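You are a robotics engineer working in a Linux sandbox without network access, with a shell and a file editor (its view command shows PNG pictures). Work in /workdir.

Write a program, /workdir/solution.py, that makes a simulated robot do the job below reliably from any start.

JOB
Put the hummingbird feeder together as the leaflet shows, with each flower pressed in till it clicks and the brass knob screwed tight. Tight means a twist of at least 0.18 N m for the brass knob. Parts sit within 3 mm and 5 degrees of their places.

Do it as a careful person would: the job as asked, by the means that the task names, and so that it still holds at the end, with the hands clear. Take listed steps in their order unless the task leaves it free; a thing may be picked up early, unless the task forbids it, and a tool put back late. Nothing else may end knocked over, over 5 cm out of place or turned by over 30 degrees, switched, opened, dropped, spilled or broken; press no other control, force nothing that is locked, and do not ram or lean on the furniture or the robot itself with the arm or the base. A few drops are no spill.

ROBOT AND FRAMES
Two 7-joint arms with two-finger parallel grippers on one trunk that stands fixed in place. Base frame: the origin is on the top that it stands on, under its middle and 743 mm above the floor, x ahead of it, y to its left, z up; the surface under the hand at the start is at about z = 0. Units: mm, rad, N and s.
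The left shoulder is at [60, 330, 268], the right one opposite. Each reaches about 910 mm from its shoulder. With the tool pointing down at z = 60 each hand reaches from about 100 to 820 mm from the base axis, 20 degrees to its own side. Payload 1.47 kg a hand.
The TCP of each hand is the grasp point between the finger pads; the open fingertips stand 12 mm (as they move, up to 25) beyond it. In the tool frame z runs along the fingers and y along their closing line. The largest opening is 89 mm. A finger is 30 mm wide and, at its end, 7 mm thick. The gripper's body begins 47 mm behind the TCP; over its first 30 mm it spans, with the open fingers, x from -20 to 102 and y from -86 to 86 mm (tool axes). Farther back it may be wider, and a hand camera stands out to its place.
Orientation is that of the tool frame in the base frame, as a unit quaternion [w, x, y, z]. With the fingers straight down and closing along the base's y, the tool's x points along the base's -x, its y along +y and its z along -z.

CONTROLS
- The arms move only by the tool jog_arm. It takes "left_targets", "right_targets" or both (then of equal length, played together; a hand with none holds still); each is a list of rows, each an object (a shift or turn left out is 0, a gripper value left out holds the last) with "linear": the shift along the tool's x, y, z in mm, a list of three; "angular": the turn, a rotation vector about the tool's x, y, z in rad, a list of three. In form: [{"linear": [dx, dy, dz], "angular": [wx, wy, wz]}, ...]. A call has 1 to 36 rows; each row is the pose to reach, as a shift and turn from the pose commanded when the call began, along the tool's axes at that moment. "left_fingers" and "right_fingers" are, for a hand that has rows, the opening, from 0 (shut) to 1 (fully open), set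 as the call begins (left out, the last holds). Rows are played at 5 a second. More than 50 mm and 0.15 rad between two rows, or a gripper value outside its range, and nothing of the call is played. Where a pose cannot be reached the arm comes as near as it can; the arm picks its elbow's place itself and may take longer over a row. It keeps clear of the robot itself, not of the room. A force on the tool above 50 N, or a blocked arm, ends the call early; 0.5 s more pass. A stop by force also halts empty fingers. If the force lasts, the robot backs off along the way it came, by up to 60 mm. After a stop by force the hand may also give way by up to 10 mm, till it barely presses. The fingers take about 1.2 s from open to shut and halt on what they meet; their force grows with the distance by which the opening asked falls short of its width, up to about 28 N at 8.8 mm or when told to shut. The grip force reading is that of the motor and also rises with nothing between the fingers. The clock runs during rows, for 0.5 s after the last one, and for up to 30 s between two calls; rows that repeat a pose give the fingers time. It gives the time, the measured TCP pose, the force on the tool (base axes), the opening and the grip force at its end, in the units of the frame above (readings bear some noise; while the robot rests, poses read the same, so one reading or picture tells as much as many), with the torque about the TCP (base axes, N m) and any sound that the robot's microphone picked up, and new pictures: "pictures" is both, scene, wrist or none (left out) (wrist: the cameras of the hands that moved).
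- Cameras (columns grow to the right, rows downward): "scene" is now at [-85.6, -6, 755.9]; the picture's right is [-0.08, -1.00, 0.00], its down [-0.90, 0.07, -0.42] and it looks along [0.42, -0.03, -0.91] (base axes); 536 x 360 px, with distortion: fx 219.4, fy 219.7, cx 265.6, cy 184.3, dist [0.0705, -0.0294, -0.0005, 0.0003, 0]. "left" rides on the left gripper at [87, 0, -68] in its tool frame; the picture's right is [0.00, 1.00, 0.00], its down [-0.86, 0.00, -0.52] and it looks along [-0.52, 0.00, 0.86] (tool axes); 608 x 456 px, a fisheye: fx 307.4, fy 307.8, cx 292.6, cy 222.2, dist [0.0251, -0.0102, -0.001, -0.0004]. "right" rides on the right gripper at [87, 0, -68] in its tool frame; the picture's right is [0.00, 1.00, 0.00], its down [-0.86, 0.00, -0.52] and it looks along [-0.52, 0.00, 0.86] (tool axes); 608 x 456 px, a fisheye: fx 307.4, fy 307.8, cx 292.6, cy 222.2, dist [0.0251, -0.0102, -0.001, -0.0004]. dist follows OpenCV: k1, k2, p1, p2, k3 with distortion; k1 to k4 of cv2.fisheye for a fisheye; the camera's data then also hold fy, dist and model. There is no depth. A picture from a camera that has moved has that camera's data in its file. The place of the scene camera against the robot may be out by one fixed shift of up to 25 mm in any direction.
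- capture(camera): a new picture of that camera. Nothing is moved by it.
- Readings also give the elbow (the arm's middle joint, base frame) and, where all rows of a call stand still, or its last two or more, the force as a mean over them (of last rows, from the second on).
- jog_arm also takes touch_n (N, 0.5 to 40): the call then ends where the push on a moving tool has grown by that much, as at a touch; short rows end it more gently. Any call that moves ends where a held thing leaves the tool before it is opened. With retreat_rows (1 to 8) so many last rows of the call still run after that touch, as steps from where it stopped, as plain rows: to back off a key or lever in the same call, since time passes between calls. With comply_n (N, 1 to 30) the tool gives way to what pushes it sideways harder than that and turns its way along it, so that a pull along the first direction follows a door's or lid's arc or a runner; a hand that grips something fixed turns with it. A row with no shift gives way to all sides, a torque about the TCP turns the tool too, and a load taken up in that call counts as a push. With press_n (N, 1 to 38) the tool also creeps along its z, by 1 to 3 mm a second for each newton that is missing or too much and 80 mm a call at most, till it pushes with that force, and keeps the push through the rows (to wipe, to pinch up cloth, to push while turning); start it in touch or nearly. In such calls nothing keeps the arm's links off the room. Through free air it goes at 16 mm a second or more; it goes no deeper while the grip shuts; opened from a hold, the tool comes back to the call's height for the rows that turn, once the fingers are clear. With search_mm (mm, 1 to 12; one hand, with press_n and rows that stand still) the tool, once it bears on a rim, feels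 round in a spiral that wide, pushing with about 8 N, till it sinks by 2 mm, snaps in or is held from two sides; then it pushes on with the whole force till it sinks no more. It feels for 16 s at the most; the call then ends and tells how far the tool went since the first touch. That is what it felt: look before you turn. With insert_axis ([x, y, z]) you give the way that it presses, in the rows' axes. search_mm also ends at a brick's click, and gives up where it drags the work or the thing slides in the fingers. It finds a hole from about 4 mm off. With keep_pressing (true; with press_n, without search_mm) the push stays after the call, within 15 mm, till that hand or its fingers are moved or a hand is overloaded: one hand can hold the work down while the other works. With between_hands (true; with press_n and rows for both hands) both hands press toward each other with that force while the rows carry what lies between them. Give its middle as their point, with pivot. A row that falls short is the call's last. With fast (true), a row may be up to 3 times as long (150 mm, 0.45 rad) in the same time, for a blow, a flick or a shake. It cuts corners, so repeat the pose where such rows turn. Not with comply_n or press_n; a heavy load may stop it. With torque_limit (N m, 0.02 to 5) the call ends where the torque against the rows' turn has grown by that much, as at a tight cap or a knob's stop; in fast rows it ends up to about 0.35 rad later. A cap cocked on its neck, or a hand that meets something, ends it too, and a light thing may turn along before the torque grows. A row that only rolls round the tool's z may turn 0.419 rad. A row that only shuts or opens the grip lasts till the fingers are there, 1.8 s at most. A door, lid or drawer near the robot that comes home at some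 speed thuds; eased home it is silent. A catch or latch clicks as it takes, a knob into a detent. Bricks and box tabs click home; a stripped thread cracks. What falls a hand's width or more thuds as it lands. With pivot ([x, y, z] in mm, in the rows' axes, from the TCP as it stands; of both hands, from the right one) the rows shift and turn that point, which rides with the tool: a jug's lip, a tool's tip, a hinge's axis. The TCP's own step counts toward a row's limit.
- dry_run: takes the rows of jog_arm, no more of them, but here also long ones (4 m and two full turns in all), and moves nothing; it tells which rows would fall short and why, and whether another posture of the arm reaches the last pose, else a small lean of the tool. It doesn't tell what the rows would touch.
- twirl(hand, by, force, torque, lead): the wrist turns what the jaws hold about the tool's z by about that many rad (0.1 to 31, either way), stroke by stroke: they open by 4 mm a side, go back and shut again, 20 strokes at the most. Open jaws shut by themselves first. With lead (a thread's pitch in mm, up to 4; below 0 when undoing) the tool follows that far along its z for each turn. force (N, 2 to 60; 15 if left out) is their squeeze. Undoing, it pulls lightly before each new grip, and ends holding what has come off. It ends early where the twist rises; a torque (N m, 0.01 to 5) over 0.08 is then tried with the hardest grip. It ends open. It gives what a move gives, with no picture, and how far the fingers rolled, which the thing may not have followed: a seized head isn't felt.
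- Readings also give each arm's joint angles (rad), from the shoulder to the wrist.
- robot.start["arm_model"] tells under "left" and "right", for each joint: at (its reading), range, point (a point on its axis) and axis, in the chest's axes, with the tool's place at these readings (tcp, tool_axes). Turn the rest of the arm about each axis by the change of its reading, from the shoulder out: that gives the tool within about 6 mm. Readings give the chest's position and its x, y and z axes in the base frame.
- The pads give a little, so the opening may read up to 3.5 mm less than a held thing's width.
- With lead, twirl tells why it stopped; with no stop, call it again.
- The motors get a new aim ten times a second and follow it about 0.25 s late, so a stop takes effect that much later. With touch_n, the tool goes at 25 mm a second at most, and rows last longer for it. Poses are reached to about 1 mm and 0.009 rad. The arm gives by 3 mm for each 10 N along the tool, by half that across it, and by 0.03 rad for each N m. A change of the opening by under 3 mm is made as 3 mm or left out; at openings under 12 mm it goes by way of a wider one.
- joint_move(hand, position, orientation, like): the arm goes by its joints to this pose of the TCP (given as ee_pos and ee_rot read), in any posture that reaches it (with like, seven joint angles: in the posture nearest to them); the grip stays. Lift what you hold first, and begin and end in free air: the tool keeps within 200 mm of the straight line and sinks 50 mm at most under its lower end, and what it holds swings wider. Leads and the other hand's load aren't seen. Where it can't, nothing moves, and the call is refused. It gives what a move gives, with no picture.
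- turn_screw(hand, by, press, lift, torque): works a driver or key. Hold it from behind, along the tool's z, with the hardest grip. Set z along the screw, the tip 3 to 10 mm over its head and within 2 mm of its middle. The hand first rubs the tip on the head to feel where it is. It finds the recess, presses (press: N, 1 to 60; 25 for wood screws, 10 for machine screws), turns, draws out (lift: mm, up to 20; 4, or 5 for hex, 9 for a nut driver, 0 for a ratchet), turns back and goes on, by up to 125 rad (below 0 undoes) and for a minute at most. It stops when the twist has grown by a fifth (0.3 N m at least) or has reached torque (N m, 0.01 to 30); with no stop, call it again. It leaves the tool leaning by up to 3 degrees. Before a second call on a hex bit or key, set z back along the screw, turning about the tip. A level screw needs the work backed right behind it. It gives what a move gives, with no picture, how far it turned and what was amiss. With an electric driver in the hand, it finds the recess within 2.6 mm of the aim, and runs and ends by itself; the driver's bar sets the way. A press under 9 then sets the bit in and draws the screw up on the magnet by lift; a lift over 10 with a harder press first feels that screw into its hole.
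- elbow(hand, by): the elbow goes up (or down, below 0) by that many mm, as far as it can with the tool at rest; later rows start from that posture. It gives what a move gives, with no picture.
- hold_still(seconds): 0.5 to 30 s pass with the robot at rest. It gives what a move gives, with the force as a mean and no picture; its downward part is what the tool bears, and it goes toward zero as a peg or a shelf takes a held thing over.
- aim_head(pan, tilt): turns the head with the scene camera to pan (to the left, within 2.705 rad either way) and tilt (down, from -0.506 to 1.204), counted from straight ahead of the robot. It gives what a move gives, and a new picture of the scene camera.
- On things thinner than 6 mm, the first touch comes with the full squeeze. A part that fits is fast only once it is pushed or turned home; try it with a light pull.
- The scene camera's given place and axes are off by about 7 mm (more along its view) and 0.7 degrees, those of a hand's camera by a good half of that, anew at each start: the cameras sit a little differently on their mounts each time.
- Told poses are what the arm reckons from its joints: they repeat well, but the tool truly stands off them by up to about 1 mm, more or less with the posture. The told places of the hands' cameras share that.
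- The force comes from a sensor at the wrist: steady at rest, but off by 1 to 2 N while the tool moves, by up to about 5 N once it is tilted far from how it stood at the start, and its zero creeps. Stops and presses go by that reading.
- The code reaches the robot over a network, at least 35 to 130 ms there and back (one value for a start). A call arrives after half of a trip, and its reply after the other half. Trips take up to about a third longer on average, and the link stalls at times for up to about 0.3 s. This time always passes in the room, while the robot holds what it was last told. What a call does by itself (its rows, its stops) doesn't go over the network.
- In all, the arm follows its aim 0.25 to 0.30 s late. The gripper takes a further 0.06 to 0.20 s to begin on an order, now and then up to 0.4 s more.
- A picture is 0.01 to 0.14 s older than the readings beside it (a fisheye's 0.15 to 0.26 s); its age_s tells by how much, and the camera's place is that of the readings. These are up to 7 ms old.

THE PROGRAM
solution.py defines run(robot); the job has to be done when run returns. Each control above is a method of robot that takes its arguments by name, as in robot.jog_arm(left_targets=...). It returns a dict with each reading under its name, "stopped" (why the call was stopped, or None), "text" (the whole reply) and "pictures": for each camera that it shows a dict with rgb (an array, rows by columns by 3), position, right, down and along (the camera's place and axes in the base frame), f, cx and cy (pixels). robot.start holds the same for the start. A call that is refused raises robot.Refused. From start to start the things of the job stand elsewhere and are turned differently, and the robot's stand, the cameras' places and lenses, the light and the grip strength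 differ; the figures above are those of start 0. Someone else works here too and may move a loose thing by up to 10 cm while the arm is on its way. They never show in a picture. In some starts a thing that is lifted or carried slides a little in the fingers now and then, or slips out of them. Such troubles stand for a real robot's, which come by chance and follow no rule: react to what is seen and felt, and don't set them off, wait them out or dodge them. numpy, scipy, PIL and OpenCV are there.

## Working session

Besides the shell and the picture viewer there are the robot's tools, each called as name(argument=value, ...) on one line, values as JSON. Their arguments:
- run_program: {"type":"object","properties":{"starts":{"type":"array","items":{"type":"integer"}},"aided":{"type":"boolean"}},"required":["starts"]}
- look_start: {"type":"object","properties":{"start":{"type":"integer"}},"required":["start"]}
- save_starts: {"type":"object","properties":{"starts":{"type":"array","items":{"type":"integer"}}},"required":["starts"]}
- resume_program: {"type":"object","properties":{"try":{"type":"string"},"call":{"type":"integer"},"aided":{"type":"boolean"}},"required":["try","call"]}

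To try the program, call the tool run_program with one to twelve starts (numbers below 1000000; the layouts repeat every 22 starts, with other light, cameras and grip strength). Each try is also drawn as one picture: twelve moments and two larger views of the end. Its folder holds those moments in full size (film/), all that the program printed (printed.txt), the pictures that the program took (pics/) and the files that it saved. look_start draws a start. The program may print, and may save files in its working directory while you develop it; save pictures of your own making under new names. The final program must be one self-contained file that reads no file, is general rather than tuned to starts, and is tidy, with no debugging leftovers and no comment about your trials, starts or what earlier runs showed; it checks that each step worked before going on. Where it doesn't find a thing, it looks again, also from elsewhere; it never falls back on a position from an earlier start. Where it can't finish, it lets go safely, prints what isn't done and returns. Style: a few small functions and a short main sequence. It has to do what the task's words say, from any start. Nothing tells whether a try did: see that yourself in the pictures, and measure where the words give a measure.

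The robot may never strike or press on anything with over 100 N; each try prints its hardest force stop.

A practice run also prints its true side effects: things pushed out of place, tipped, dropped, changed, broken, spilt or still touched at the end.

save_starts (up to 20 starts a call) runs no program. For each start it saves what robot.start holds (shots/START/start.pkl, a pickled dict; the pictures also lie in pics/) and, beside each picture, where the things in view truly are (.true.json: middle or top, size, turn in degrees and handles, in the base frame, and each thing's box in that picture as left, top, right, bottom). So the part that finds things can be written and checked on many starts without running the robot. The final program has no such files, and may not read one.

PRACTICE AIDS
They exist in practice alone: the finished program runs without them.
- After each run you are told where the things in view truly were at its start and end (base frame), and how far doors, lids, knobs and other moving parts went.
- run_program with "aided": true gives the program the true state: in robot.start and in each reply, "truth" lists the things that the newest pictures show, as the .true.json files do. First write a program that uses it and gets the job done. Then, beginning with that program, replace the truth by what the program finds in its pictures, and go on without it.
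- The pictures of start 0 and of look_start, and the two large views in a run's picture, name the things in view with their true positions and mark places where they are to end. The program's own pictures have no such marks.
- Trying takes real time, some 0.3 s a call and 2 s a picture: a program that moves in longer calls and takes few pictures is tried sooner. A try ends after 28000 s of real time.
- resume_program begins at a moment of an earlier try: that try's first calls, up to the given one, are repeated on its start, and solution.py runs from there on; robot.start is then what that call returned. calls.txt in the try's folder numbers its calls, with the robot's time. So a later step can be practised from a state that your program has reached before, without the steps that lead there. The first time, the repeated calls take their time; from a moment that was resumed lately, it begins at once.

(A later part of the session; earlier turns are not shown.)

```bash
cd /workdir; mkdir -p dev v; cat > dev/sheet.py <<'E'
import cv2,numpy as np,sys
def sheet(ims,cols,out,scale=1):
    ims=[cv2.imread(i) if isinstance(i,str) else i for i in ims]
    if scale!=1: ims=[cv2.resize(i,None,fx=scale,fy=scale,interpolation=cv2.INTER_CUBIC if scale>1 else cv2.INTER_AREA) for i in ims]
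    h=max(i.shape[0] for i in ims);w=max(i.shape[1] for i in ims)
    rows=(len(ims)+cols-1)//cols
    S=np.zeros((rows*h,cols*w,3),np.uint8)
    for k,i in enumerate(ims):
        if i.ndim==2:i=np.dstack([i]*3)
        S[k//cols*h:k//cols*h+i.shape[0],k%cols*w:k%cols*w+i.shape[1]]=i
    cv2.imwrite(out,S)
if __name__=='__main__':
    sheet(sys.argv[4:],int(sys.argv[2]),sys.argv[1],float(sys.argv[3]))
E
python3 dev/sheet.py v/a.png 3 1 $(for i in 0 1 2 3 4 5 6 7 8 9 10 11; do echo shots/$i/pics/000_scene.png; done)
python3 dev/sheet.py v/b.png 3 1 $(for i in `seq 12 23`; do echo shots/$i/pics/000_scene.png; done)
python3 - <<'E'
import pickle,json
d=pickle.load(open('shots/0/start.pkl','rb'))
for k,v in d.items():
    if k=='pictures':
        for c,p in v.items(): print(c,{a:(b if a!='rgb' else b.shape) for a,b in p.items()})
    else: print(k,repr(v))
for i in range(24):
    t=json.load(open(f'shots/{i}/pics/000_scene.true.json'))['things']
    d=pickle.load(open(f'shots/{i}/start.pkl','rb'))
    print(i,d['left_ee_pos'],d['right_ee_pos'],d['pictures']['scene']['position'])
    for x in t: print('   ',x['name'],x['centre'],x['size'],x['yaw'],x['tilt'],x['foot_top_z'])
E
```

```text
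stopped None
text 'clock: 0.0\nleft_ee_pos: [358.8, 157.2, 342.5]\nleft_ee_rot: [0.0, -0.001, 1.0, -0.001]\nleft_force: [0.0, 0.0, 0.0]\nleft_ft_torque: [0.0, 0.0, 0.0]\nleft_width: 88.8\nleft_grasp_force: 0.1\nleft_joint angles: [1.075, -0.504, -0.417, 2.142, -0.195, 1.47, -2.414]\nleft_elbow: [31.1, 428.1, 548.0]\nright_ee_pos: [423.6, -187.9, 310.5]\nright_ee_rot: [0.001, 0.0, 1.0, 0.0]\nright_force: [0.0, 0.0, 0.0]\nright_ft_torque: [0.0, 0.0, 0.0]\nright_width: 88.8\nright_grasp_force: 0.0\nright_joint angles: [1.438, -0.511, -0.85, 2.096, -0.382, 1.41, -2.421]\nright_elbow: [84.0, -447.0, 540.8]\nchest position: [0.0, -0.0, 267.9]\nchest axes: [[1.0, 0.0004, 0.0], [-0.0004, 1.0, 0.0], [0.0, 0.0, 1.0]]\nhead pan, tilt: [-0.08, 1.134]'
clock 0.0
left_ee_pos [358.8, 157.2, 342.5]
left_ee_rot [0.0, -0.001, 1.0, -0.001]
left_force [0.0, 0.0, 0.0]
left_ft_torque [0.0, 0.0, 0.0]
left_width 88.8
left_grasp_force 0.1
left_joint angles [1.075, -0.504, -0.417, 2.142, -0.195, 1.47, -2.414]
left_elbow [31.1, 428.1, 548.0]
right_ee_pos [423.6, -187.9, 310.5]
right_ee_rot [0.001, 0.0, 1.0, 0.0]
right_force [0.0, 0.0, 0.0]
right_ft_torque [0.0, 0.0, 0.0]
right_width 88.8
right_grasp_force 0.0
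right_joint angles [1.438, -0.511, -0.85, 2.096, -0.382, 1.41, -2.421]
right_elbow [84.0, -447.0, 540.8]
chest position [0.0, -0.0, 267.9]
chest axes [[1.0, 0.0004, 0.0], [-0.0004, 1.0, 0.0], [0.0, 0.0, 1.0]]
head pan, tilt [-0.08, 1.134]
scene {'position': array([-85.6,  -6. , 755.9]), 'right': array([-0.0802, -0.9968,  0.    ]), 'down': array([-0.9036,  0.0727, -0.4222]), 'along': array([ 0.4209, -0.0339, -0.9065]), 'f': 219.4, 'cx': 265.6, 'cy': 184.3, 'fy': 219.7, 'dist': array([ 0.0705, -0.0294, -0.0005,  0.0003,  0.    ]), 'model': 'radial', 'age_s': 0.02, 'rgb': (360, 536, 3)}
right {'position': array([ 337.4, -188.3,  377.9]), 'right': array([1.5e-03, 1.0e+00, 7.0e-04]), 'down': array([ 0.8553, -0.0017,  0.5181]), 'along': array([ 5.181e-01, -2.000e-04, -8.553e-01]), 'f': 307.4, 'cx': 292.6, 'cy': 222.2, 'fy': 307.8, 'dist': array([ 0.0251, -0.0102, -0.001 , -0.0004]), 'model': 'fisheye', 'age_s': 0.17, 'rgb': (456, 608, 3)}
left {'position': array([272.3, 157.1, 410.1]), 'right': array([-7.0e-04,  1.0e+00, -1.6e-03]), 'down': array([0.8562, 0.0014, 0.5167]), 'along': array([ 0.5167, -0.0011, -0.8562]), 'f': 307.4, 'cx': 292.6, 'cy': 222.2, 'fy': 307.8, 'dist': array([ 0.0251, -0.0102, -0.001 , -0.0004]), 'model': 'fisheye', 'age_s': 0.205, 'rgb': (456, 608, 3)}
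arm_model {'left': {'at': [1.07495, -0.50475, -0.41661, 2.14082, -0.19618, 1.46939, -2.41466], 'range': [[-3.05433, 3.05433], [-2.02458, 2.05949], [-3.05433, 3.05433], [-0.05236, 3.15905], [-3.05433, 3.05433], [-1.65806, 3.10669], [-3.05433, 3.05433]], 'point': [[60.0, 330.0, 0.0], [60.0, 330.0, 0.0], [-7.4, 454.6, 256.5], [31.3, 427.8, 279.7], [302.0, 208.0, 321.1], [302.0, 208.0, 321.1], [358.9, 157.4, 224.2]], 'axis': [[0.0, 0.0, -1.0], [0.8796, 0.4757, 0.0], [0.2301, -0.4254, -0.8753], [0.6359, 0.7466, -0.1957], [-0.7444, 0.6602, 0.1], [0.6634, 0.7482, -0.0018], [0.0002, 0.0022, 1.0]], 'slides': [False, False, False, False, False, False, False], 'tcp': [358.8, 157.0, 74.4], 'tool_axes': [[-1.0, -0.0016, 0.0002], [-0.0016, 1.0, -0.0022], [-0.0002, -0.0022, -1.0]]}, 'right': {'at': [1.43815, -0.51121, -0.84928, 2.09684, -0.38223, 1.41058, -2.42007], 'range': [[-3.05433, 3.05433], [-2.02458, 2.05949], [-3.05433, 3.05433], [-0.05236, 3.15905], [-3.05433, 3.05433], [-1.65806, 3.10669], [-3.05433, 3.05433]], 'point': [[60.0, -330.0, 0.0], [60.0, -330.0, 0.0], [41.0, -472.1, 255.6], [84.1, -447.3, 272.6], [365.8, -238.3, 289.3], [365.8, -238.3, 289.3], [423.1, -188.2, 192.4]], 'axis': [[0.0, 0.0, 1.0], [-0.9912, 0.1323, 0.0], [-0.0647, -0.4849, 0.8722], [-0.5681, 0.7364, 0.3673], [0.742, 0.6514, -0.1585], [-0.6599, 0.7513, -0.0011], [0.0015, -0.0001, -1.0]], 'slides': [False, False, False, False, False, False, False], 'tcp': [423.3, -188.2, 42.6], 'tool_axes': [[-1.0, 0.0008, -0.0015], [0.0008, 1.0, -0.0001], [0.0015, -0.0001, -1.0]]}}
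0 [358.8, 157.2, 342.5] [423.6, -187.9, 310.5] [-85.6  -6.  755.9]
    feeder foot [149.0, -95.0, 84.0] [150.0, 150.0, 168.0] 5.0 0 [0.0, 168.0]
    ant moat [453.0, 131.0, 17.0] [57.0, 57.0, 34.0] 56.0 0 [0.0, 34.0]
    nectar basin [251.0, 106.0, 17.0] [143.0, 143.0, 34.0] 166.0 0 [0.0, 34.0]
    feeder cover [258.0, -325.0, 17.0] [188.0, 185.0, 34.0] -30.0 0 [0.0, 34.0]
    feeder flower [439.0, 361.0, 13.0] [29.0, 28.0, 25.0] 46.0 0 [0.0, 25.0]
    feeder flower [101.0, 227.0, 13.0] [29.0, 28.0, 25.0] -128.0 0 [0.0, 25.0]
    feeder flower [222.0, 400.0, 13.0] [29.0, 28.0, 25.0] 61.0 0 [0.0, 25.0]
    feeder flower [360.0, 366.0, 13.0] [29.0, 28.0, 25.0] -69.0 0 [0.0, 25.0]
    feeder flower [351.0, -106.0, 13.0] [29.0, 28.0, 25.0] -28.0 0 [0.0, 25.0]
    feeder flower [453.0, 262.0, 13.0] [29.0, 28.0, 25.0] 42.0 0 [0.0, 25.0]
    brass knob [270.0, -538.0, 13.0] [30.0, 30.0, 25.0] 104.0 0 [0.0, 25.0]
    leaflet [523.0, -231.0, 133.0] [420.0, 193.0, 265.0] -88.0 0 [0.0, 265.0]
    flower holder [270.0, 265.0, 9.0] [110.0, 176.0, 18.0] -90.0 0 [0.0, 18.0]
1 [462.4, -20.6, 284.8] [402.4, -464.3, 330.6] [-94.3 -40.5 757.8]
    feeder foot [299.0, -346.0, 84.0] [150.0, 150.0, 168.0] 136.0 0 [0.0, 168.0]
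    ant moat [433.0, -99.0, 17.0] [57.0, 57.0, 34.0] 178.0 0 [0.0, 34.0]
    nectar basin [298.0, -108.0, 17.0] [143.0, 143.0, 34.0] -95.0 0 [0.0, 34.0]
    feeder cover [328.0, -595.0, 17.0] [188.0, 185.0, 34.0] 174.0 0 [0.0, 34.0]
    feeder flower [133.0, -69.0, 13.0] [29.0, 28.0, 25.0] 163.0 0 [0.0, 25.0]
    feeder flower [115.0, 57.0, 13.0] [29.0, 28.0, 25.0] 63.0 0 [0.0, 25.0]
    feeder flower [506.0, 82.0, 13.0] [29.0, 28.0, 25.0] 85.0 0 [0.0, 25.0]
    feeder flower [120.0, 156.0, 13.0] [29.0, 28.0, 25.0] -20.0 0 [0.0, 25.0]
    feeder flower [183.0, 163.0, 13.0] [29.0, 28.0, 25.0] 90.0 0 [0.0, 25.0]
    feeder flower [421.0, -168.0, 13.0] [29.0, 28.0, 25.0] -49.0 0 [0.0, 25.0]
    brass knob [144.0, -667.0, 13.0] [30.0, 30.0, 25.0] 122.0 0 [0.0, 25.0]
    flower holder [320.0, 65.0, 9.0] [110.0, 176.0, 18.0] -90.0 0 [0.0, 18.0]
    leaflet [610.0, -270.0, 133.0] [420.0, 193.0, 265.0] -93.0 0 [0.0, 265.0]
2 [454.0, -89.3, 270.8] [350.0, -536.7, 339.0] [-93.3 -34.3 756.1]
    feeder foot [237.0, -232.0, 84.0] [150.0, 150.0, 168.0] -84.0 0 [0.0, 168.0]
    ant moat [449.0, -157.0, 17.0] [57.0, 57.0, 34.0] -167.0 0 [0.0, 34.0]
    nectar basin [302.0, -47.0, 17.0] [143.0, 143.0, 34.0] -85.0 0 [0.0, 34.0]
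    feeder cover [274.0, -485.0, 17.0] [188.0, 185.0, 34.0] 89.0 0 [0.0, 34.0]
    feeder flower [457.0, -75.0, 13.0] [29.0, 28.0, 25.0] -109.0 0 [0.0, 25.0]
    feeder flower [459.0, 4.0, 13.0] [29.0, 28.0, 25.0] 44.0 0 [0.0, 25.0]
    feeder flower [333.0, 209.0, 10.0] [29.0, 28.0, 25.0] -1.0 58 [-13.0, 33.0]
    feeder flower [130.0, 114.0, 13.0] [29.0, 28.0, 25.0] -29.0 0 [0.0, 25.0]
    feeder flower [407.0, -262.0, 13.0] [29.0, 28.0, 25.0] 131.0 0 [0.0, 25.0]
    feeder flower [125.0, -20.0, 13.0] [29.0, 28.0, 25.0] 127.0 0 [0.0, 25.0]
    brass knob [243.0, -664.0, 13.0] [30.0, 30.0, 25.0] -13.0 0 [0.0, 25.0]
    leaflet [641.0, -244.0, 133.0] [420.0, 193.0, 265.0] -92.0 0 [0.0, 265.0]
    flower holder [312.0, 137.0, 9.0] [110.0, 176.0, 18.0] -94.0 0 [0.0, 18.0]
3 [521.9, 95.5, 268.0] [444.5, -340.4, 259.4] [-86.9 -17.4 756.3]
    feeder foot [201.0, -184.0, 84.0] [150.0, 150.0, 168.0] 171.0 0 [0.0, 168.0]
    ant moat [348.0, -195.0, 17.0] [57.0, 57.0, 34.0] -138.0 0 [0.0, 34.0]
    nectar basin [285.0, 26.0, 17.0] [143.0, 143.0, 34.0] -85.0 0 [0.0, 34.0]
    feeder cover [350.0, -392.0, 17.0] [188.0, 185.0, 34.0] 84.0 0 [0.0, 34.0]
    feeder flower [457.0, 132.0, 13.0] [29.0, 28.0, 25.0] -3.0 0 [0.0, 25.0]
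    feeder flower [309.0, 320.0, 13.0] [29.0, 28.0, 25.0] 117.0 0 [0.0, 25.0]
    feeder flower [111.0, 187.0, 13.0] [29.0, 28.0, 25.0] 100.0 0 [0.0, 25.0]
    feeder flower [571.0, 173.0, 13.0] [29.0, 28.0, 25.0] -175.0 0 [0.0, 25.0]
    feeder flower [143.0, 52.0, 13.0] [29.0, 28.0, 25.0] -60.0 0 [0.0, 25.0]
    feeder flower [482.0, 21.0, 13.0] [29.0, 28.0, 25.0] 110.0 0 [0.0, 25.0]
    brass knob [150.0, -481.0, 13.0] [30.0, 30.0, 25.0] -29.0 0 [0.0, 25.0]
    leaflet [617.0, -111.0, 133.0] [420.0, 193.0, 265.0] -89.0 0 [0.0, 265.0]
    flower holder [320.0, 215.0, 9.0] [110.0, 176.0, 18.0] -90.0 0 [0.0, 18.0]
4 [497.2, 17.3, 263.9] [351.4, -301.1, 329.2] [-74.9   1.5 764.5]
    feeder foot [561.0, -96.0, 84.0] [150.0, 150.0, 168.0] -84.0 0 [0.0, 168.0]
    ant moat [506.0, 91.0, 17.0] [57.0, 57.0, 34.0] -24.0 0 [0.0, 34.0]
    nectar basin [346.0, -32.0, 17.0] [143.0, 143.0, 34.0] 171.0 0 [0.0, 34.0]
    feeder cover [764.0, -15.0, 17.0] [188.0, 185.0, 34.0] -7.0 0 [0.0, 34.0]
    feeder flower [289.0, -201.0, 13.0] [29.0, 28.0, 25.0] 25.0 0 [0.0, 25.0]
    feeder flower [345.0, 289.0, 13.0] [29.0, 28.0, 25.0] 129.0 0 [0.0, 25.0]
    feeder flower [105.0, -143.0, 13.0] [29.0, 28.0, 25.0] -71.0 0 [0.0, 25.0]
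    feeder flower [241.0, 178.0, 13.0] [29.0, 28.0, 25.0] 128.0 0 [0.0, 25.0]
    feeder flower [82.0, -91.0, 13.0] [29.0, 28.0, 25.0] -92.0 0 [0.0, 25.0]
    feeder flower [118.0, 168.0, 13.0] [29.0, 28.0, 25.0] 28.0 0 [0.0, 25.0]
    brass knob [789.0, -161.0, 13.0] [30.0, 30.0, 25.0] -127.0 0 [0.0, 25.0]
    leaflet [598.0, 283.0, 133.0] [420.0, 193.0, 265.0] -1.0 0 [0.0, 265.0]
    flower holder [185.0, 20.0, 9.0] [110.0, 176.0, 18.0] 0.0 0 [0.0, 18.0]
5 [440.7, 141.2, 255.7] [424.5, -184.3, 275.8] [-79.9   8.9 760.6]
    feeder foot [540.0, -53.0, 84.0] [150.0, 150.0, 168.0] 81.0 0 [0.0, 168.0]
    ant moat [527.0, 104.0, 17.0] [57.0, 57.0, 34.0] 127.0 0 [0.0, 34.0]
    nectar basin [348.0, 8.0, 17.0] [143.0, 143.0, 34.0] -5.0 0 [0.0, 34.0]
    feeder cover [774.0, -157.0, 17.0] [188.0, 185.0, 34.0] -175.0 0 [0.0, 34.0]
    feeder flower [208.0, 157.0, 13.0] [29.0, 28.0, 25.0] 116.0 0 [0.0, 25.0]
    feeder flower [215.0, -142.0, 13.0] [29.0, 28.0, 25.0] 157.0 0 [0.0, 25.0]
    feeder flower [322.0, -128.0, 13.0] [29.0, 28.0, 25.0] -44.0 0 [0.0, 25.0]
    feeder flower [84.0, -153.0, 13.0] [29.0, 28.0, 25.0] -16.0 0 [0.0, 25.0]
    feeder flower [422.0, -163.0, 13.0] [29.0, 28.0, 25.0] 97.0 0 [0.0, 25.0]
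    feeder flower [452.0, 122.0, 13.0] [29.0, 28.0, 25.0] -45.0 0 [0.0, 25.0]
    brass knob [662.0, 32.0, 13.0] [30.0, 30.0, 25.0] -177.0 0 [0.0, 25.0]
    leaflet [612.0, 312.0, 133.0] [420.0, 193.0, 265.0] -4.0 0 [0.0, 265.0]
    flower holder [185.0, 20.0, 9.0] [110.0, 176.0, 18.0] 0.0 0 [0.0, 18.0]
6 [462.5, -9.1, 349.2] [402.8, -481.8, 274.5] [-93.6 -33.3 755.6]
    feeder foot [307.0, -234.0, 84.0] [150.0, 150.0, 168.0] -87.0 0 [0.0, 168.0]
    ant moat [442.0, -156.0, 17.0] [57.0, 57.0, 34.0] 27.0 0 [0.0, 34.0]
    nectar basin [290.0, -50.0, 17.0] [143.0, 143.0, 34.0] -90.0 0 [0.0, 34.0]
    feeder cover [238.0, -463.0, 17.0] [188.0, 185.0, 34.0] -100.0 0 [0.0, 34.0]
    feeder flower [456.0, -76.0, 13.0] [29.0, 28.0, 25.0] -123.0 0 [0.0, 25.0]
    feeder flower [97.0, 141.0, 13.0] [29.0, 28.0, 25.0] -90.0 0 [0.0, 25.0]
    feeder flower [153.0, -55.0, 13.0] [29.0, 28.0, 25.0] -34.0 0 [0.0, 25.0]
    feeder flower [481.0, 27.0, 13.0] [29.0, 28.0, 25.0] 69.0 0 [0.0, 25.0]
    feeder flower [407.0, 24.0, 13.0] [29.0, 28.0, 25.0] 29.0 0 [0.0, 25.0]
    feeder flower [455.0, 134.0, 13.0] [29.0, 28.0, 25.0] -34.0 0 [0.0, 25.0]
    brass knob [267.0, -652.0, 13.0] [30.0, 30.0, 25.0] 18.0 0 [0.0, 25.0]
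    leaflet [617.0, -269.0, 133.0] [420.0, 193.0, 265.0] -89.0 0 [0.0, 265.0]
    flower holder [320.0, 115.0, 9.0] [110.0, 176.0, 18.0] -90.0 0 [0.0, 18.0]
7 [390.2, -30.2, 315.1] [443.7, -456.6, 281.5] [-88.2 -36.  760.3]
    feeder foot [350.0, -251.0, 84.0] [150.0, 150.0, 168.0] 83.0 0 [0.0, 168.0]
    ant moat [522.0, 127.0, 17.0] [57.0, 57.0, 34.0] 111.0 0 [0.0, 34.0]
    nectar basin [132.0, -110.0, 17.0] [143.0, 143.0, 34.0] -89.0 0 [0.0, 34.0]
    feeder cover [241.0, -458.0, 17.0] [188.0, 185.0, 34.0] -89.0 0 [0.0, 34.0]
    feeder flower [301.0, -24.0, 13.0] [29.0, 28.0, 25.0] -172.0 0 [0.0, 25.0]
    feeder flower [390.0, -111.0, 13.0] [29.0, 28.0, 25.0] 144.0 0 [0.0, 25.0]
    feeder flower [497.0, -30.0, 13.0] [29.0, 28.0, 25.0] 105.0 0 [0.0, 25.0]
    feeder flower [388.0, -17.0, 13.0] [29.0, 28.0, 25.0] 87.0 0 [0.0, 25.0]
    feeder flower [181.0, 76.0, 13.0] [29.0, 28.0, 25.0] -168.0 0 [0.0, 25.0]
    feeder flower [446.0, 104.0, 13.0] [29.0, 28.0, 25.0] -62.0 0 [0.0, 25.0]
    brass knob [292.0, -652.0, 13.0] [30.0, 30.0, 25.0] -24.0 0 [0.0, 25.0]
    leaflet [628.0, -286.0, 133.0] [420.0, 193.0, 265.0] -87.0 0 [0.0, 265.0]
    flower holder [320.0, 115.0, 9.0] [110.0, 176.0, 18.0] -90.0 0 [0.0, 18.0]
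8 [500.3, -16.6, 266.8] [427.2, -477.3, 272.0] [-83.9 -27.9 761. ]
    feeder foot [301.0, -256.0, 84.0] [150.0, 150.0, 168.0] -93.0 0 [0.0, 168.0]
    ant moat [107.0, -207.0, 17.0] [57.0, 57.0, 34.0] -50.0 0 [0.0, 34.0]
    nectar basin [329.0, -55.0, 17.0] [143.0, 143.0, 34.0] -57.0 0 [0.0, 34.0]
    feeder cover [407.0, -496.0, 17.0] [188.0, 185.0, 34.0] 74.0 0 [0.0, 34.0]
    feeder flower [150.0, 43.0, 13.0] [29.0, 28.0, 25.0] -150.0 0 [0.0, 25.0]
    feeder flower [522.0, 144.0, 13.0] [29.0, 28.0, 25.0] 169.0 0 [0.0, 25.0]
    feeder flower [550.0, 91.0, 13.0] [29.0, 28.0, 25.0] 88.0 0 [0.0, 25.0]
    feeder flower [414.0, 214.0, 13.0] [29.0, 28.0, 25.0] 121.0 0 [0.0, 25.0]
    feeder flower [142.0, -68.0, 13.0] [29.0, 28.0, 25.0] -172.0 0 [0.0, 25.0]
    feeder flower [483.0, 68.0, 13.0] [29.0, 28.0, 25.0] -125.0 0 [0.0, 25.0]
    brass knob [251.0, -401.0, 13.0] [30.0, 30.0, 25.0] 48.0 0 [0.0, 25.0]
    leaflet [641.0, -187.0, 133.0] [420.0, 193.0, 265.0] -90.0 0 [0.0, 265.0]
    flower holder [320.0, 115.0, 9.0] [110.0, 176.0, 18.0] -90.0 0 [0.0, 18.0]
9 [462.9, 6.2, 275.1] [451.7, -450.1, 334.2] [-85.1 -23.8 759. ]
    feeder foot [307.0, -252.0, 84.0] [150.0, 150.0, 168.0] 174.0 0 [0.0, 168.0]
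    ant moat [448.0, -304.0, 17.0] [57.0, 57.0, 34.0] -111.0 0 [0.0, 34.0]
    nectar basin [286.0, -60.0, 17.0] [143.0, 143.0, 34.0] -93.0 0 [0.0, 34.0]
    feeder cover [323.0, -458.0, 17.0] [188.0, 185.0, 34.0] 91.0 0 [0.0, 34.0]
    feeder flower [546.0, 99.0, 13.0] [29.0, 28.0, 25.0] -59.0 0 [0.0, 25.0]
    feeder flower [57.0, 99.0, 13.0] [29.0, 28.0, 25.0] -68.0 0 [0.0, 25.0]
    feeder flower [128.0, 168.0, 13.0] [29.0, 28.0, 25.0] -158.0 0 [0.0, 25.0]
    feeder flower [426.0, -81.0, 13.0] [29.0, 28.0, 25.0] 83.0 0 [0.0, 25.0]
    feeder flower [309.0, 284.0, 13.0] [29.0, 28.0, 25.0] 110.0 0 [0.0, 25.0]
    feeder flower [108.0, -220.0, 13.0] [29.0, 28.0, 25.0] 48.0 0 [0.0, 25.0]
    brass knob [263.0, -679.0, 13.0] [30.0, 30.0, 25.0] 20.0 0 [0.0, 25.0]
    leaflet [612.0, -327.0, 133.0] [420.0, 193.0, 265.0] -93.0 0 [0.0, 265.0]
    flower holder [320.0, 115.0, 9.0] [110.0, 176.0, 18.0] -90.0 0 [0.0, 18.0]
10 [334.2, 203.9, 352.2] [380.5, -91.7, 343.8] [-83.3   3.3 757.4]
    feeder foot [265.0, -60.0, 84.0] [150.0, 150.0, 168.0] -93.0 0 [0.0, 168.0]
    ant moat [434.0, 146.0, 17.0] [57.0, 57.0, 34.0] 21.0 0 [0.0, 34.0]
    nectar basin [300.0, 125.0, 17.0] [143.0, 143.0, 34.0] -89.0 0 [0.0, 34.0]
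    feeder cover [367.0, -317.0, 17.0] [188.0, 185.0, 34.0] 82.0 0 [0.0, 34.0]
    feeder flower [423.0, 310.0, 10.0] [29.0, 28.0, 25.0] 142.0 58 [-12.0, 32.0]
    feeder flower [383.0, 425.0, 13.0] [29.0, 28.0, 25.0] -54.0 0 [0.0, 25.0]
    feeder flower [533.0, 223.0, 13.0] [29.0, 28.0, 25.0] 8.0 0 [0.0, 25.0]
    feeder flower [86.0, -56.0, 13.0] [29.0, 28.0, 25.0] 55.0 0 [0.0, 25.0]
    feeder flower [501.0, 340.0, 13.0] [29.0, 28.0, 25.0] 54.0 0 [0.0, 25.0]
    feeder flower [221.0, 409.0, 13.0] [29.0, 28.0, 25.0] -16.0 0 [0.0, 25.0]
    brass knob [465.0, -478.0, 13.0] [30.0, 30.0, 25.0] -133.0 0 [0.0, 25.0]
    leaflet [599.0, -56.0, 133.0] [420.0, 193.0, 265.0] -93.0 0 [0.0, 265.0]
    flower holder [320.0, 315.0, 9.0] [110.0, 176.0, 18.0] -90.0 0 [0.0, 18.0]
11 [462.1, -20.9, 285.2] [347.0, -305.5, 330.5] [-85.4 -27.8 759.7]
    feeder foot [257.0, -308.0, 84.0] [150.0, 150.0, 168.0] 82.0 0 [0.0, 168.0]
    ant moat [465.0, -164.0, 17.0] [57.0, 57.0, 34.0] -70.0 0 [0.0, 34.0]
    nectar basin [186.0, -117.0, 17.0] [143.0, 143.0, 34.0] 75.0 0 [0.0, 34.0]
    feeder cover [341.0, -526.0, 17.0] [188.0, 185.0, 34.0] 177.0 0 [0.0, 34.0]
    feeder flower [517.0, 166.0, 13.0] [29.0, 28.0, 25.0] -93.0 0 [0.0, 25.0]
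    feeder flower [179.0, 93.0, 13.0] [29.0, 28.0, 25.0] 20.0 180 [0.0, 25.0]
    feeder flower [310.0, 223.0, 13.0] [29.0, 28.0, 25.0] 141.0 0 [0.0, 25.0]
    feeder flower [478.0, -365.0, 13.0] [29.0, 28.0, 25.0] -49.0 0 [0.0, 25.0]
    feeder flower [190.0, 29.0, 13.0] [29.0, 28.0, 25.0] 39.0 0 [0.0, 25.0]
    feeder flower [456.0, 21.0, 13.0] [29.0, 28.0, 25.0] -175.0 180 [0.0, 25.0]
    brass knob [198.0, -508.0, 13.0] [30.0, 30.0, 25.0] 119.0 0 [0.0, 25.0]
    flower holder [323.0, 74.0, 9.0] [110.0, 176.0, 18.0] -88.0 0 [0.0, 18.0]
    leaflet [641.0, -339.0, 133.0] [420.0, 193.0, 265.0] -91.0 0 [0.0, 265.0]
12 [365.2, 141.2, 311.6] [415.3, -203.6, 297.1] [-7.540e+01 -5.000e-01  7.641e+02]
    feeder foot [548.0, -120.0, 84.0] [150.0, 150.0, 168.0] 76.0 0 [0.0, 168.0]
    ant moat [621.0, 96.0, 17.0] [57.0, 57.0, 34.0] -95.0 0 [0.0, 34.0]
    nectar basin [351.0, -91.0, 17.0] [143.0, 143.0, 34.0] 179.0 0 [0.0, 34.0]
    feeder cover [795.0, -116.0, 17.0] [188.0, 185.0, 34.0] 172.0 0 [0.0, 34.0]
    feeder flower [232.0, 270.0, 13.0] [29.0, 28.0, 25.0] 138.0 0 [0.0, 25.0]
    feeder flower [343.0, 152.0, 13.0] [29.0, 28.0, 25.0] 169.0 0 [0.0, 25.0]
    feeder flower [310.0, 34.0, 13.0] [29.0, 28.0, 25.0] 121.0 0 [0.0, 25.0]
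    feeder flower [320.0, 86.0, 13.0] [29.0, 28.0, 25.0] 80.0 0 [0.0, 25.0]
    feeder flower [90.0, -58.0, 10.0] [29.0, 28.0, 25.0] -94.0 58 [-12.0, 32.0]
    feeder flower [156.0, -150.0, 13.0] [29.0, 28.0, 25.0] -36.0 0 [0.0, 25.0]
    brass knob [574.0, 8.0, 13.0] [30.0, 30.0, 25.0] 119.0 0 [0.0, 25.0]
    leaflet [621.0, 305.0, 133.0] [420.0, 193.0, 265.0] -3.0 0 [0.0, 265.0]
    flower holder [143.0, 44.0, 9.0] [110.0, 176.0, 18.0] 7.0 0 [0.0, 18.0]
13 [388.6, -46.0, 315.8] [68.6, -730.0, 280.5] [-94.5 -45.1 759.6]
    feeder foot [247.0, -339.0, 84.0] [150.0, 150.0, 168.0] -178.0 0 [0.0, 168.0]
    ant moat [341.0, -123.0, 17.0] [57.0, 57.0, 34.0] 72.0 0 [0.0, 34.0]
    nectar basin [107.0, -149.0, 17.0] [143.0, 143.0, 34.0] 166.0 0 [0.0, 34.0]
    feeder cover [177.0, -584.0, 17.0] [188.0, 185.0, 34.0] 65.0 0 [0.0, 34.0]
    feeder flower [111.0, 36.0, 13.0] [29.0, 28.0, 25.0] -137.0 0 [0.0, 25.0]
    feeder flower [465.0, -79.0, 13.0] [29.0, 28.0, 25.0] 95.0 0 [0.0, 25.0]
    feeder flower [236.0, 162.0, 13.0] [29.0, 28.0, 25.0] -113.0 0 [0.0, 25.0]
    feeder flower [512.0, 94.0, 13.0] [29.0, 28.0, 25.0] 150.0 0 [0.0, 25.0]
    feeder flower [327.0, -218.0, 13.0] [29.0, 28.0, 25.0] -37.0 0 [0.0, 25.0]
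    feeder flower [302.0, -36.0, 13.0] [29.0, 28.0, 25.0] -47.0 0 [0.0, 25.0]
    brass knob [362.0, -746.0, 13.0] [30.0, 30.0, 25.0] 134.0 0 [0.0, 25.0]
    flower holder [320.0, 65.0, 9.0] [110.0, 176.0, 18.0] -90.0 0 [0.0, 18.0]
14 [68.4, 730.5, 360.1] [383.9, 76.9, 311.9] [-82.2  37.1 765.5]
    feeder foot [232.0, 273.0, 84.0] [150.0, 150.0, 168.0] 175.0 0 [0.0, 168.0]
    ant moat [428.0, 235.0, 17.0] [57.0, 57.0, 34.0] -45.0 0 [0.0, 34.0]
    nectar basin [304.0, 462.0, 17.0] [143.0, 143.0, 34.0] -86.0 0 [0.0, 34.0]
    feeder cover [360.0, 36.0, 17.0] [188.0, 185.0, 34.0] -50.0 0 [0.0, 34.0]
    feeder flower [281.0, 730.0, 13.0] [29.0, 28.0, 25.0] -175.0 0 [0.0, 25.0]
    feeder flower [185.0, 707.0, 13.0] [29.0, 28.0, 25.0] 162.0 0 [0.0, 25.0]
    feeder flower [481.0, 655.0, 13.0] [29.0, 28.0, 25.0] 140.0 0 [0.0, 25.0]
    feeder flower [125.0, 617.0, 13.0] [29.0, 28.0, 25.0] -18.0 0 [0.0, 25.0]
    feeder flower [380.0, 709.0, 13.0] [29.0, 28.0, 25.0] -128.0 0 [0.0, 25.0]
    feeder flower [518.0, 496.0, 13.0] [29.0, 28.0, 25.0] -7.0 0 [0.0, 25.0]
    brass knob [366.0, -167.0, 13.0] [30.0, 30.0, 25.0] -9.0 0 [0.0, 25.0]
    leaflet [644.0, 248.0, 133.0] [420.0, 193.0, 265.0] -89.0 0 [0.0, 265.0]
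    flower holder [320.0, 615.0, 9.0] [110.0, 176.0, 18.0] -90.0 0 [0.0, 18.0]
15 [390.0, 33.8, 283.5] [448.2, -493.6, 312.8] [-84.7 -22.4 758.9]
    feeder foot [352.0, -267.0, 84.0] [150.0, 150.0, 168.0] -78.0 0 [0.0, 168.0]
    ant moat [359.0, -73.0, 17.0] [57.0, 57.0, 34.0] -43.0 0 [0.0, 34.0]
    nectar basin [170.0, -60.0, 17.0] [143.0, 143.0, 34.0] 135.0 0 [0.0, 34.0]
    feeder cover [383.0, -478.0, 17.0] [188.0, 185.0, 34.0] -84.0 0 [0.0, 34.0]
    feeder flower [459.0, 100.0, 13.0] [29.0, 28.0, 25.0] -72.0 180 [0.0, 25.0]
    feeder flower [382.0, 230.0, 13.0] [29.0, 28.0, 25.0] 46.0 0 [0.0, 25.0]
    feeder flower [396.0, 3.0, 13.0] [29.0, 28.0, 25.0] -20.0 0 [0.0, 25.0]
    feeder flower [532.0, 48.0, 13.0] [29.0, 28.0, 25.0] 8.0 0 [0.0, 25.0]
    feeder flower [119.0, 140.0, 13.0] [29.0, 28.0, 25.0] 35.0 0 [0.0, 25.0]
    feeder flower [303.0, 217.0, 13.0] [29.0, 28.0, 25.0] 142.0 0 [0.0, 25.0]
    brass knob [474.0, -637.0, 13.0] [30.0, 30.0, 25.0] -121.0 0 [0.0, 25.0]
    flower holder [320.0, 115.0, 9.0] [110.0, 176.0, 18.0] -90.0 0 [0.0, 18.0]
    leaflet [636.0, -221.0, 133.0] [420.0, 193.0, 265.0] -92.0 0 [0.0, 265.0]
16 [462.4, -20.2, 312.1] [237.1, -689.4, 298.2] [-88.5 -19.5 755.4]
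    feeder foot [198.0, -164.0, 84.0] [150.0, 150.0, 168.0] 178.0 0 [0.0, 168.0]
    ant moat [88.0, 42.0, 17.0] [57.0, 57.0, 34.0] -93.0 0 [0.0, 34.0]
    nectar basin [388.0, -153.0, 17.0] [143.0, 143.0, 34.0] -64.0 0 [0.0, 34.0]
    feeder cover [290.0, -401.0, 17.0] [188.0, 185.0, 34.0] -102.0 0 [0.0, 34.0]
    feeder flower [226.0, -13.0, 13.0] [29.0, 28.0, 25.0] 119.0 0 [0.0, 25.0]
    feeder flower [462.0, 324.0, 13.0] [29.0, 28.0, 25.0] -173.0 0 [0.0, 25.0]
    feeder flower [268.0, 85.0, 13.0] [29.0, 28.0, 25.0] -149.0 0 [0.0, 25.0]
    feeder flower [365.0, 312.0, 13.0] [29.0, 28.0, 25.0] -85.0 0 [0.0, 25.0]
    feeder flower [449.0, 198.0, 13.0] [29.0, 28.0, 25.0] 30.0 0 [0.0, 25.0]
    feeder flower [455.0, 74.0, 13.0] [29.0, 28.0, 25.0] 156.0 0 [0.0, 25.0]
    brass knob [345.0, -575.0, 13.0] [30.0, 30.0, 25.0] -19.0 0 [0.0, 25.0]
    leaflet [621.0, -263.0, 133.0] [420.0, 193.0, 265.0] -85.0 0 [0.0, 265.0]
    flower holder [320.0, 215.0, 9.0] [110.0, 176.0, 18.0] -90.0 0 [0.0, 18.0]
17 [387.3, -56.4, 315.9] [375.3, -519.0, 329.6] [-101.   -33.8  751.2]
    feeder foot [234.0, -293.0, 84.0] [150.0, 150.0, 168.0] 169.0 0 [0.0, 168.0]
    ant moat [368.0, -86.0, 17.0] [57.0, 57.0, 34.0] -143.0 0 [0.0, 34.0]
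    nectar basin [128.0, -101.0, 17.0] [143.0, 143.0, 34.0] 92.0 0 [0.0, 34.0]
    feeder cover [259.0, -525.0, 17.0] [188.0, 185.0, 34.0] 94.0 0 [0.0, 34.0]
    feeder flower [64.0, 54.0, 13.0] [29.0, 28.0, 25.0] -170.0 0 [0.0, 25.0]
    feeder flower [434.0, 52.0, 13.0] [29.0, 28.0, 25.0] -127.0 0 [0.0, 25.0]
    feeder flower [152.0, 133.0, 13.0] [29.0, 28.0, 25.0] 35.0 0 [0.0, 25.0]
    feeder flower [377.0, 8.0, 13.0] [29.0, 28.0, 25.0] 172.0 0 [0.0, 25.0]
    feeder flower [315.0, -162.0, 13.0] [29.0, 28.0, 25.0] 29.0 0 [0.0, 25.0]
    feeder flower [442.0, 140.0, 13.0] [29.0, 28.0, 25.0] -95.0 0 [0.0, 25.0]
    brass knob [109.0, -644.0, 13.0] [30.0, 30.0, 25.0] 177.0 0 [0.0, 25.0]
    leaflet [566.0, -226.0, 133.0] [420.0, 193.0, 265.0] -87.0 0 [0.0, 265.0]
    flower holder [270.0, 65.0, 9.0] [110.0, 176.0, 18.0] -90.0 0 [0.0, 18.0]
18 [381.8, 86.1, 293.3] [392.9, -243.7, 273.5] [-82.  -17.2 760. ]
    feeder foot [410.0, -137.0, 84.0] [150.0, 150.0, 168.0] 18.0 0 [0.0, 168.0]
    ant moat [411.0, -361.0, 17.0] [57.0, 57.0, 34.0] 112.0 0 [0.0, 34.0]
    nectar basin [165.0, -120.0, 17.0] [143.0, 143.0, 34.0] -142.0 0 [0.0, 34.0]
    feeder cover [232.0, -393.0, 17.0] [188.0, 185.0, 34.0] -84.0 0 [0.0, 34.0]
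    feeder flower [220.0, 18.0, 13.0] [29.0, 28.0, 25.0] 113.0 0 [0.0, 25.0]
    feeder flower [420.0, 13.0, 13.0] [29.0, 28.0, 25.0] 107.0 0 [0.0, 25.0]
    feeder flower [335.0, 63.0, 13.0] [29.0, 28.0, 25.0] 30.0 0 [0.0, 25.0]
    feeder flower [112.0, 215.0, 13.0] [29.0, 28.0, 25.0] -115.0 0 [0.0, 25.0]
    feeder flower [564.0, 272.0, 13.0] [29.0, 28.0, 25.0] -173.0 0 [0.0, 25.0]
    feeder flower [359.0, 5.0, 13.0] [29.0, 28.0, 25.0] -171.0 0 [0.0, 25.0]
    brass knob [369.0, -433.0, 13.0] [30.0, 30.0, 25.0] -157.0 0 [0.0, 25.0]
    flower holder [320.0, 215.0, 9.0] [110.0, 176.0, 18.0] -90.0 0 [0.0, 18.0]
    leaflet [636.0, -111.0, 133.0] [420.0, 193.0, 265.0] -93.0 0 [0.0, 265.0]
19 [452.7, 320.9, 261.8] [378.8, -99.7, 351.6] [-84.5 -14.7 757.6]
    feeder foot [311.0, -201.0, 84.0] [150.0, 150.0, 168.0] 110.0 0 [0.0, 168.0]
    ant moat [446.0, 3.0, 17.0] [57.0, 57.0, 34.0] -131.0 0 [0.0, 34.0]
    nectar basin [305.0, 30.0, 17.0] [143.0, 143.0, 34.0] -83.0 0 [0.0, 34.0]
    feeder cover [420.0, -506.0, 17.0] [188.0, 185.0, 34.0] 22.0 0 [0.0, 34.0]
    feeder flower [468.0, 228.0, 13.0] [29.0, 28.0, 25.0] 68.0 0 [0.0, 25.0]
    feeder flower [464.0, 157.0, 13.0] [29.0, 28.0, 25.0] -29.0 0 [0.0, 25.0]
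    feeder flower [217.0, 390.0, 13.0] [29.0, 28.0, 25.0] 70.0 0 [0.0, 25.0]
    feeder flower [163.0, -198.0, 13.0] [29.0, 28.0, 25.0] -119.0 0 [0.0, 25.0]
    feeder flower [418.0, 330.0, 13.0] [29.0, 28.0, 25.0] 108.0 0 [0.0, 25.0]
    feeder flower [100.0, 143.0, 13.0] [29.0, 28.0, 25.0] -39.0 0 [0.0, 25.0]
    brass knob [454.0, -208.0, 13.0] [30.0, 30.0, 25.0] -96.0 0 [0.0, 25.0]
    flower holder [320.0, 215.0, 9.0] [110.0, 176.0, 18.0] -90.0 0 [0.0, 18.0]
    leaflet [611.0, -98.0, 133.0] [420.0, 193.0, 265.0] -89.0 0 [0.0, 265.0]
20 [400.7, 232.0, 328.8] [665.4, -330.3, 216.6] [-79.1  11.7 761.5]
    feeder foot [567.0, -26.0, 84.0] [150.0, 150.0, 168.0] -74.0 0 [0.0, 168.0]
    ant moat [392.0, 118.0, 17.0] [57.0, 57.0, 34.0] 133.0 0 [0.0, 34.0]
    nectar basin [369.0, -73.0, 17.0] [143.0, 143.0, 34.0] -86.0 0 [0.0, 34.0]
    feeder cover [822.0, 60.0, 17.0] [188.0, 185.0, 34.0] -27.0 0 [0.0, 34.0]
    feeder flower [132.0, 179.0, 13.0] [29.0, 28.0, 25.0] -78.0 0 [0.0, 25.0]
    feeder flower [315.0, -179.0, 13.0] [29.0, 28.0, 25.0] 2.0 0 [0.0, 25.0]
    feeder flower [64.0, -149.0, 13.0] [29.0, 28.0, 25.0] -112.0 0 [0.0, 25.0]
    feeder flower [296.0, 148.0, 13.0] [29.0, 28.0, 25.0] 26.0 0 [0.0, 25.0]
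    feeder flower [315.0, 43.0, 13.0] [29.0, 28.0, 25.0] -113.0 0 [0.0, 25.0]
    feeder flower [225.0, 171.0, 13.0] [29.0, 28.0, 25.0] -25.0 180 [0.0, 25.0]
    brass knob [596.0, 138.0, 13.0] [30.0, 30.0, 25.0] 140.0 0 [0.0, 25.0]
    leaflet [485.0, 366.0, 133.0] [420.0, 193.0, 265.0] 12.0 0 [0.0, 265.0]
    flower holder [185.0, 20.0, 9.0] [110.0, 176.0, 18.0] 0.0 0 [0.0, 18.0]
21 [376.6, 106.6, 326.6] [426.6, -246.4, 285.7] [-74.2   0.9 765.2]
    feeder foot [601.0, -146.0, 84.0] [150.0, 150.0, 168.0] -176.0 0 [0.0, 168.0]
    ant moat [494.0, -1.0, 17.0] [57.0, 57.0, 34.0] 0.0 0 [0.0, 34.0]
    nectar basin [398.0, -143.0, 17.0] [143.0, 143.0, 34.0] -98.0 0 [0.0, 34.0]
    feeder cover [847.0, -50.0, 17.0] [188.0, 185.0, 34.0] 86.0 0 [0.0, 34.0]
    feeder flower [84.0, -70.0, 13.0] [29.0, 28.0, 25.0] -88.0 0 [0.0, 25.0]
    feeder flower [382.0, 170.0, 13.0] [29.0, 28.0, 25.0] -166.0 0 [0.0, 25.0]
    feeder flower [515.0, 67.0, 13.0] [29.0, 28.0, 25.0] -125.0 0 [0.0, 25.0]
    feeder flower [170.0, 213.0, 13.0] [29.0, 28.0, 25.0] 65.0 0 [0.0, 25.0]
    feeder flower [135.0, -86.0, 13.0] [29.0, 28.0, 25.0] 19.0 0 [0.0, 25.0]
    feeder flower [404.0, 93.0, 13.0] [29.0, 28.0, 25.0] -120.0 0 [0.0, 25.0]
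    brass knob [828.0, 90.0, 13.0] [30.0, 30.0, 25.0] -29.0 0 [0.0, 25.0]
    flower holder [235.0, -30.0, 9.0] [110.0, 176.0, 18.0] 0.0 0 [0.0, 18.0]
    leaflet [648.0, 276.0, 133.0] [420.0, 193.0, 265.0] 1.0 0 [0.0, 265.0]
22 [426.4, 179.6, 288.5] [438.7, -227.9, 315.0] [-83.5  -6.1 757.5]
    feeder foot [149.0, -95.0, 84.0] [150.0, 150.0, 168.0] 5.0 0 [0.0, 168.0]
    ant moat [453.0, 131.0, 17.0] [57.0, 57.0, 34.0] 56.0 0 [0.0, 34.0]
    nectar basin [251.0, 106.0, 17.0] [143.0, 143.0, 34.0] 166.0 0 [0.0, 34.0]
    feeder cover [258.0, -325.0, 17.0] [188.0, 185.0, 34.0] -30.0 0 [0.0, 34.0]
    feeder flower [439.0, 361.0, 13.0] [29.0, 28.0, 25.0] 46.0 0 [0.0, 25.0]
    feeder flower [101.0, 227.0, 13.0] [29.0, 28.0, 25.0] -128.0 0 [0.0, 25.0]
    feeder flower [222.0, 400.0, 13.0] [29.0, 28.0, 25.0] 61.0 0 [0.0, 25.0]
    feeder flower [360.0, 366.0, 13.0] [29.0, 28.0, 25.0] -69.0 0 [0.0, 25.0]
    feeder flower [351.0, -106.0, 13.0] [29.0, 28.0, 25.0] -28.0 0 [0.0, 25.0]
    feeder flower [453.0, 262.0, 13.0] [29.0, 28.0, 25.0] 42.0 0 [0.0, 25.0]
    brass knob [270.0, -538.0, 13.0] [30.0, 30.0, 25.0] 104.0 0 [0.0, 25.0]
    leaflet [523.0, -231.0, 133.0] [420.0, 193.0, 265.0] -88.0 0 [0.0, 265.0]
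    flower holder [270.0, 265.0, 9.0] [110.0, 176.0, 18.0] -90.0 0 [0.0, 18.0]
23 [462.5, -21.4, 281.8] [367.8, -387.1, 311.6] [-96.2 -41.7 757. ]
    feeder foot [299.0, -346.0, 84.0] [150.0, 150.0, 168.0] 136.0 0 [0.0, 168.0]
    ant moat [433.0, -99.0, 17.0] [57.0, 57.0, 34.0] 178.0 0 [0.0, 34.0]
    nectar basin [298.0, -108.0, 17.0] [143.0, 143.0, 34.0] -95.0 0 [0.0, 34.0]
    feeder cover [328.0, -594.0, 17.0] [188.0, 185.0, 34.0] 174.0 0 [0.0, 34.0]
    feeder flower [133.0, -69.0, 13.0] [29.0, 28.0, 25.0] 163.0 0 [0.0, 25.0]
    feeder flower [115.0, 57.0, 13.0] [29.0, 28.0, 25.0] 63.0 0 [0.0, 25.0]
    feeder flower [506.0, 83.0, 13.0] [29.0, 28.0, 25.0] 85.0 0 [0.0, 25.0]
    feeder flower [120.0, 156.0, 13.0] [29.0, 28.0, 25.0] -20.0 0 [0.0, 25.0]
    feeder flower [183.0, 164.0, 13.0] [29.0, 28.0, 25.0] 90.0 0 [0.0, 25.0]
    feeder flower [421.0, -168.0, 13.0] [29.0, 28.0, 25.0] -49.0 0 [0.0, 25.0]
    brass knob [145.0, -666.0, 13.0] [30.0, 30.0, 25.0] 122.0 0 [0.0, 25.0]
    flower holder [320.0, 65.0, 9.0] [110.0, 176.0, 18.0] -90.0 0 [0.0, 18.0]
    leaflet [610.0, -270.0, 133.0] [420.0, 193.0, 265.0] -93.0 0 [0.0, 265.0]
```

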